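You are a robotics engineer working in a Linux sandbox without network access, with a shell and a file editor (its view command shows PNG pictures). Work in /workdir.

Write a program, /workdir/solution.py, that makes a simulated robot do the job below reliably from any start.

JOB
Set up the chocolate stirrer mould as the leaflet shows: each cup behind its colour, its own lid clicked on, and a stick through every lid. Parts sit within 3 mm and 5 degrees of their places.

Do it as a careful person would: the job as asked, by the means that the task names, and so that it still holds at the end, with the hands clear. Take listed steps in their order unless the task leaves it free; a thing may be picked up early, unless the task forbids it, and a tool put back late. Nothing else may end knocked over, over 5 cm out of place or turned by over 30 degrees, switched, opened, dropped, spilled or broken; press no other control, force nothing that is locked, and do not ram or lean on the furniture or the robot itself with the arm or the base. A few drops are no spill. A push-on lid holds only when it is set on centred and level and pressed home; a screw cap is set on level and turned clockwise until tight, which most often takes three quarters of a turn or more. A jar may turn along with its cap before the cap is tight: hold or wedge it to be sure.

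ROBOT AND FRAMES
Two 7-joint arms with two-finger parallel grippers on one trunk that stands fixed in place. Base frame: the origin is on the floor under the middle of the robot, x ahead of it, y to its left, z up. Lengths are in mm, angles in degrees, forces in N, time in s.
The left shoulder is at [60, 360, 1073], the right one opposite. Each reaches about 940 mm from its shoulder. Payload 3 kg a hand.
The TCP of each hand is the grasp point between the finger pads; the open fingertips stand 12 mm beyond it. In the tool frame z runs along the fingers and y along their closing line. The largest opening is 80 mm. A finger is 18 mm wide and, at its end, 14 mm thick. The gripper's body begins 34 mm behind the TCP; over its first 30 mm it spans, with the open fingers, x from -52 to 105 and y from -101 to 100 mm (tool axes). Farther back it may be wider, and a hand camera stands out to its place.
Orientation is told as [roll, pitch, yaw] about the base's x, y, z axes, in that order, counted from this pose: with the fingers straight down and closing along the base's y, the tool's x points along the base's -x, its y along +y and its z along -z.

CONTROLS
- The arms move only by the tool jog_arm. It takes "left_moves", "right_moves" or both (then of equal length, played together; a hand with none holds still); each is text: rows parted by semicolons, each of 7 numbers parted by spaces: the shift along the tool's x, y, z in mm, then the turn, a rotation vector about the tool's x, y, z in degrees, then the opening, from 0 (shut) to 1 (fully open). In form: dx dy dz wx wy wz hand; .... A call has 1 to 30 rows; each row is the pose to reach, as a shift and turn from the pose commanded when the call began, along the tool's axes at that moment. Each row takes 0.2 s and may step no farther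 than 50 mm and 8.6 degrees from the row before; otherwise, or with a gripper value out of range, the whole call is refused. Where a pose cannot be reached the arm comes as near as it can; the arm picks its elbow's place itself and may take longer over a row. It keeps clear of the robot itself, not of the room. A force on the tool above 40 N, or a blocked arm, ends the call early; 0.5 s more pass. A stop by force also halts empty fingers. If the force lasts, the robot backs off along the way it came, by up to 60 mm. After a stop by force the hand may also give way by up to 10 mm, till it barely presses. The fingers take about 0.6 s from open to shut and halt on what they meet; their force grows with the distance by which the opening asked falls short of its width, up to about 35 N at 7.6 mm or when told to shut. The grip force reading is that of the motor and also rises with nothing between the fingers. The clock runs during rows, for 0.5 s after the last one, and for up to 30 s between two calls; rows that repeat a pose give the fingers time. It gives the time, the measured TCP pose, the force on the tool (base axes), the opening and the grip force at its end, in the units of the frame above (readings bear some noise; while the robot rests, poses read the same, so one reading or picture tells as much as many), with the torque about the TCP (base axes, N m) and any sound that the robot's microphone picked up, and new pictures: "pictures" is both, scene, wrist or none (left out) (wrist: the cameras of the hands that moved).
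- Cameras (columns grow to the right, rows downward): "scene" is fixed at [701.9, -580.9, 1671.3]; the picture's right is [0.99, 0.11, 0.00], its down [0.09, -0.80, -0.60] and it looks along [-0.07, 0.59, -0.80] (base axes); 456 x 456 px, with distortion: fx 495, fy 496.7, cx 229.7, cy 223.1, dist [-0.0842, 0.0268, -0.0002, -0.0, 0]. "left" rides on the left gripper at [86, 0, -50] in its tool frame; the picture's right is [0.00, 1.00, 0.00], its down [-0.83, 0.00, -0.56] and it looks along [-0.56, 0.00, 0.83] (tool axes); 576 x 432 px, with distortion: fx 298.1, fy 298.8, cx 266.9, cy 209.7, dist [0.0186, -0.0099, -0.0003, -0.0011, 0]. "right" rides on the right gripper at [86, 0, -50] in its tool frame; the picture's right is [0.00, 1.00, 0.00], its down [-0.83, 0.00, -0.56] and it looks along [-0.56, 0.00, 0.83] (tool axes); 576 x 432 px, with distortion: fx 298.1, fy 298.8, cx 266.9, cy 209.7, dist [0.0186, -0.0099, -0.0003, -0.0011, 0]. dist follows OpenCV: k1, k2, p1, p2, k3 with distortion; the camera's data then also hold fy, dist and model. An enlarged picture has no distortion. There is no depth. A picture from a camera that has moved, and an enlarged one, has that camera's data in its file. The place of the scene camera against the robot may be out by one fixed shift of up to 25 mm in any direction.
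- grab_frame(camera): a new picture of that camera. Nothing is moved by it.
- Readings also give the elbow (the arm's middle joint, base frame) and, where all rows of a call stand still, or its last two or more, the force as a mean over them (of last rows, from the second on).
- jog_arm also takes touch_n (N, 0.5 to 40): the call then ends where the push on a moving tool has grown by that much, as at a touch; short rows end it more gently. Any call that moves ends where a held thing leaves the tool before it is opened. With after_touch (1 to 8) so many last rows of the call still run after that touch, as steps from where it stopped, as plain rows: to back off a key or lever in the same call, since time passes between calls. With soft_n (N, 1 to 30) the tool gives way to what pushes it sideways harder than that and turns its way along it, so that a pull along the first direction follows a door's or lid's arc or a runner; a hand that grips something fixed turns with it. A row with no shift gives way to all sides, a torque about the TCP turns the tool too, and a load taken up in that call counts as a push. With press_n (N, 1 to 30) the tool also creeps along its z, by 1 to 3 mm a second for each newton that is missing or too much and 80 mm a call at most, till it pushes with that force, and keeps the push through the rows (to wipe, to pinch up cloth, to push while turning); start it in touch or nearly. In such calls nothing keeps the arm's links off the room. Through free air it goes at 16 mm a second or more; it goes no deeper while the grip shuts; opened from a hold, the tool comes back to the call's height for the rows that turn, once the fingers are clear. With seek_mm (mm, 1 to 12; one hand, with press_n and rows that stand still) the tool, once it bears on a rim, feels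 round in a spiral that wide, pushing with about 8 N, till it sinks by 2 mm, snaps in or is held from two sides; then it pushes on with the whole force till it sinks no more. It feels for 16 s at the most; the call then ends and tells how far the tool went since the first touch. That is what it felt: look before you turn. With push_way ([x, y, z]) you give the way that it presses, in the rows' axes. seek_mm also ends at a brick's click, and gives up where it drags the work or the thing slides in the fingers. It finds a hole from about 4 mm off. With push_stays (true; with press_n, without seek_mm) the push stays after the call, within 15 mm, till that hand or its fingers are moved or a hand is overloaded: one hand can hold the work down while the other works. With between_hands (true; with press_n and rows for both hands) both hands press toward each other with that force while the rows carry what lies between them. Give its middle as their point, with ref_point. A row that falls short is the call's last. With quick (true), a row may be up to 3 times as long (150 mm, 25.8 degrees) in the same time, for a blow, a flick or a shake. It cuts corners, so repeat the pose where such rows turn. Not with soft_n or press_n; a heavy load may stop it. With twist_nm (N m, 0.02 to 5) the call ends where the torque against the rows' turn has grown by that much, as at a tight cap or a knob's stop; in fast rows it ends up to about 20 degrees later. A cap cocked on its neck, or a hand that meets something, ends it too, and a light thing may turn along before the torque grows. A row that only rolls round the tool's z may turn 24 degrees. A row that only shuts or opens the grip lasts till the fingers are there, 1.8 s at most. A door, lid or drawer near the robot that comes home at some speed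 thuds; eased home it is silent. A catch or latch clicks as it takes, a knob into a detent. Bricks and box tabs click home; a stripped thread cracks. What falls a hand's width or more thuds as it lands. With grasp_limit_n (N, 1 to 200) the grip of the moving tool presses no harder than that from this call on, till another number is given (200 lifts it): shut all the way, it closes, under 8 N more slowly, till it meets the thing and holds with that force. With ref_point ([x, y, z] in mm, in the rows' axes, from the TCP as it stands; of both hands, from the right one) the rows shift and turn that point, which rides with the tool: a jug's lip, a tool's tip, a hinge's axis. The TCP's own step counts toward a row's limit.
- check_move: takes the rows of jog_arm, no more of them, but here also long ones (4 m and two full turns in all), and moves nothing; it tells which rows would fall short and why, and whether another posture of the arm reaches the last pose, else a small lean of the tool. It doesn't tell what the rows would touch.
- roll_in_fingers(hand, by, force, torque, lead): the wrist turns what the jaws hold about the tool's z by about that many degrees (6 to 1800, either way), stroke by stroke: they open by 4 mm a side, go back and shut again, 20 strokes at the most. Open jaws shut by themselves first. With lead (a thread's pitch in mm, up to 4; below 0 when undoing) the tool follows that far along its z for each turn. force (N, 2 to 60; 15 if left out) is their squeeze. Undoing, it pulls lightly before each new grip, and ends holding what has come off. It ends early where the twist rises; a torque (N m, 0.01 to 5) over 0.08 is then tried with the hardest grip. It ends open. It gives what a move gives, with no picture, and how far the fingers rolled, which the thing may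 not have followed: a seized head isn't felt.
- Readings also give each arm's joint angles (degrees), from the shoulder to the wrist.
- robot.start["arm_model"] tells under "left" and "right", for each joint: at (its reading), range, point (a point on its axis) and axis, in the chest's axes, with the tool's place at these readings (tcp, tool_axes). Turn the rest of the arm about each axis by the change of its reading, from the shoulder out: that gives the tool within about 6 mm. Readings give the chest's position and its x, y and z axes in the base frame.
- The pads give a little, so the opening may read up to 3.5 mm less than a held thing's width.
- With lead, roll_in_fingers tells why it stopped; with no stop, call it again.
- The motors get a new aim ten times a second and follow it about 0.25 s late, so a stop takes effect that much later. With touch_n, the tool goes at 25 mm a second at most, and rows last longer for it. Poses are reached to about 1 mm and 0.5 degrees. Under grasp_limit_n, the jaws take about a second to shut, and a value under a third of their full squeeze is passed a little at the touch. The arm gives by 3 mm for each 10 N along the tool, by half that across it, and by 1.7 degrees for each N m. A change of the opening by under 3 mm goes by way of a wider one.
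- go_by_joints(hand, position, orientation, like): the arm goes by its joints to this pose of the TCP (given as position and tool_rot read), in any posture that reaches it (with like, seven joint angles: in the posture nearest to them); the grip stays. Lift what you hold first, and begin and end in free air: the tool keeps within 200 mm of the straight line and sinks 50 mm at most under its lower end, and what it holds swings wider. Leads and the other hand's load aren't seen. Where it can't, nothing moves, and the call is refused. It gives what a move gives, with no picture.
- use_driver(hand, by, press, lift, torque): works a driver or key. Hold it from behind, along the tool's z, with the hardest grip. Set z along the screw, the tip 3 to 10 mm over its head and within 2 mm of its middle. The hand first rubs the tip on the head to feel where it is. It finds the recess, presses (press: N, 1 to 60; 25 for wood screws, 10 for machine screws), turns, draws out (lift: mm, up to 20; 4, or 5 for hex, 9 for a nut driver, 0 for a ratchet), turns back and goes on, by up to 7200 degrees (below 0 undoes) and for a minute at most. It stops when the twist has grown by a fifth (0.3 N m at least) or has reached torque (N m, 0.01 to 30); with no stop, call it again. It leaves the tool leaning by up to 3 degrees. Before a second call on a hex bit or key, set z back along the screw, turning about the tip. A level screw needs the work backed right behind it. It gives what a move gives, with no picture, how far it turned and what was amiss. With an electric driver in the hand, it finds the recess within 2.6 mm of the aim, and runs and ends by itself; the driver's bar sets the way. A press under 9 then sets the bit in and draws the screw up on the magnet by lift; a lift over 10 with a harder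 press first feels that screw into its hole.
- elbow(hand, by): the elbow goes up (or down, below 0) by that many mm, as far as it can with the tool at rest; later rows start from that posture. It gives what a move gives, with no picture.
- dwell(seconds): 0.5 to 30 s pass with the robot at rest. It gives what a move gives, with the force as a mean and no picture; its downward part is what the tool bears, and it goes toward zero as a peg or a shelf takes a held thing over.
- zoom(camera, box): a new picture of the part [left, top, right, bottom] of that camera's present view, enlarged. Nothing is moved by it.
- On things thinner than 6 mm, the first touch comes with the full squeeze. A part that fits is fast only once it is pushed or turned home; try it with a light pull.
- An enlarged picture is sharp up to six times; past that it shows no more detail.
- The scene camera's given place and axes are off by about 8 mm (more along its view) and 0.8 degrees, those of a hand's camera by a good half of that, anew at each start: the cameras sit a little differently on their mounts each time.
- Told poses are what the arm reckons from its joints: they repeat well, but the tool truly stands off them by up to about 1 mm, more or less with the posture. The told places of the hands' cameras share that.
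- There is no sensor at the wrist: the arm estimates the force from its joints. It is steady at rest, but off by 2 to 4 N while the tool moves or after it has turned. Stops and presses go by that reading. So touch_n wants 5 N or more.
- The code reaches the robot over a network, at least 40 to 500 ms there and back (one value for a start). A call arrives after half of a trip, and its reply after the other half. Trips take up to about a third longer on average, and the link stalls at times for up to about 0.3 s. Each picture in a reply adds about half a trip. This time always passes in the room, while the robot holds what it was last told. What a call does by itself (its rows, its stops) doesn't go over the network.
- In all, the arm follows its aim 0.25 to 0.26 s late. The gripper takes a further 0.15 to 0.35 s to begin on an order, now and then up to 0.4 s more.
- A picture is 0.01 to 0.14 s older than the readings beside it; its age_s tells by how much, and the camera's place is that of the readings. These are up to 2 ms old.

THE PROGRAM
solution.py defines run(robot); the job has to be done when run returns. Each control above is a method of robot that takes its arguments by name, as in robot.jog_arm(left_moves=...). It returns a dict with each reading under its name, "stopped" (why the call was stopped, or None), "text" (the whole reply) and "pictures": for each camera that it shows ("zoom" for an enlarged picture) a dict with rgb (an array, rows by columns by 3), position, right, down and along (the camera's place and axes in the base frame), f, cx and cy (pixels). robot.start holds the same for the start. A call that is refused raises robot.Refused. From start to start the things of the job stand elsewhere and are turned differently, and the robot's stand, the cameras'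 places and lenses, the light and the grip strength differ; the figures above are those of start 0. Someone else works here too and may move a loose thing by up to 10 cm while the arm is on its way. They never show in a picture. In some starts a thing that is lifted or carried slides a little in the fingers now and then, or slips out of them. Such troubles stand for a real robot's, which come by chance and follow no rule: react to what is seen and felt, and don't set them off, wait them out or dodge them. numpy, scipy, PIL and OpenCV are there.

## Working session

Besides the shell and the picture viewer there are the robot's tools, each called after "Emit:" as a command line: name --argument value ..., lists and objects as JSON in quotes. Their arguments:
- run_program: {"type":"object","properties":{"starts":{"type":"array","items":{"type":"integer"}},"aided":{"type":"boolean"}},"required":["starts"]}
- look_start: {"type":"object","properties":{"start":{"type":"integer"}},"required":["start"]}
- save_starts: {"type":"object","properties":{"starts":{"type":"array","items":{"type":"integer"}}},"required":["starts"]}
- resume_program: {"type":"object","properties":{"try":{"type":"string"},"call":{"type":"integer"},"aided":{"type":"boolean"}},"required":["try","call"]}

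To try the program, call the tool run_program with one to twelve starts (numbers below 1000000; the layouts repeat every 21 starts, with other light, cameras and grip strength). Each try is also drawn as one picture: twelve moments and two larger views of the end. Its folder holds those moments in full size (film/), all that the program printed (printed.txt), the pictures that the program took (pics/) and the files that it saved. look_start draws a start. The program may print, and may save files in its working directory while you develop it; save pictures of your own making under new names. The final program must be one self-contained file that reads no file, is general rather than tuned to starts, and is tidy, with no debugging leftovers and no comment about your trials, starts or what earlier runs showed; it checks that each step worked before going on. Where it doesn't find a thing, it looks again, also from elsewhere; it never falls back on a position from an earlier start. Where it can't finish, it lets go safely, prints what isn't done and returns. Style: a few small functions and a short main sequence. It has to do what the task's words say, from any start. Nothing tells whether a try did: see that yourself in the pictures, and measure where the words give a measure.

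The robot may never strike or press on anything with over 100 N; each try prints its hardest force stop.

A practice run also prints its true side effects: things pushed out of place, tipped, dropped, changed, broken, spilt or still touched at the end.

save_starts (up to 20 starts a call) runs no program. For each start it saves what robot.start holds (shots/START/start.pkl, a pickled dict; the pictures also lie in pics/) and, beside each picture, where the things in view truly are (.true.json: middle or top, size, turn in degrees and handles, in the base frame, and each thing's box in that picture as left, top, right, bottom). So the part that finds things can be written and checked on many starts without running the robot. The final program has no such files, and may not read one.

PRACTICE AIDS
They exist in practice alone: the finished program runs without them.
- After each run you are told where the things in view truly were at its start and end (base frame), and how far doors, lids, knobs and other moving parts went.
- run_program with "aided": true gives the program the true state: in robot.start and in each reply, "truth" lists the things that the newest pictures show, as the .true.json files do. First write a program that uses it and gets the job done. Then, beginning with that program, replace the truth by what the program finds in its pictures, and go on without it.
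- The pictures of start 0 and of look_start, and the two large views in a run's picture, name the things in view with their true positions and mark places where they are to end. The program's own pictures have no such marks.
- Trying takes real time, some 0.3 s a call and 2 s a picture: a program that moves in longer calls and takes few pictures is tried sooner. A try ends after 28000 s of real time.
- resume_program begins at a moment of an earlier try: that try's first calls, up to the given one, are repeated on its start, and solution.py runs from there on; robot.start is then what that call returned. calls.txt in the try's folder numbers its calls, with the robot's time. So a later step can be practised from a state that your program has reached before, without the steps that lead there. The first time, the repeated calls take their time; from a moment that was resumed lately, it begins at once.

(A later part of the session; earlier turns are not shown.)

View /workdir/pics/end069.png

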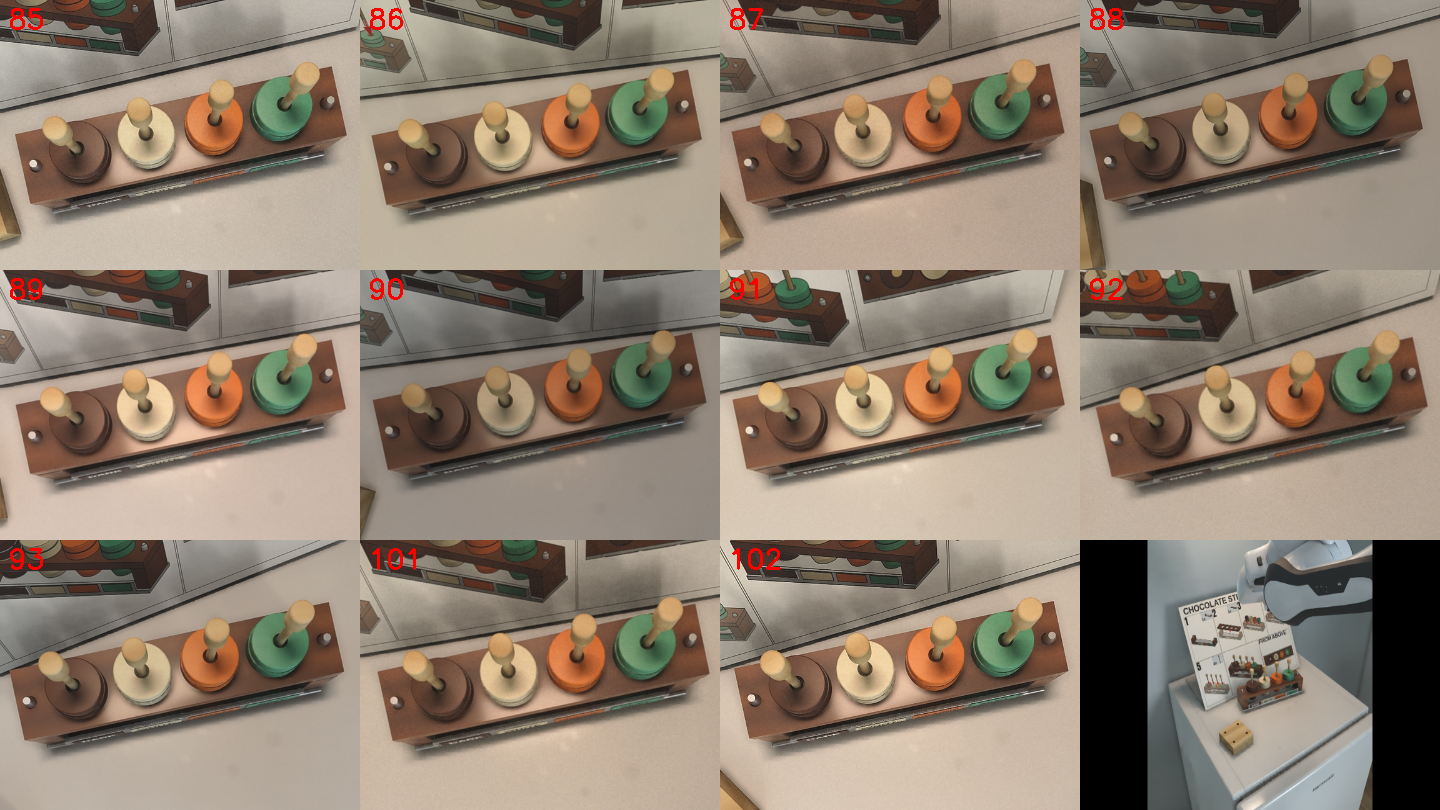

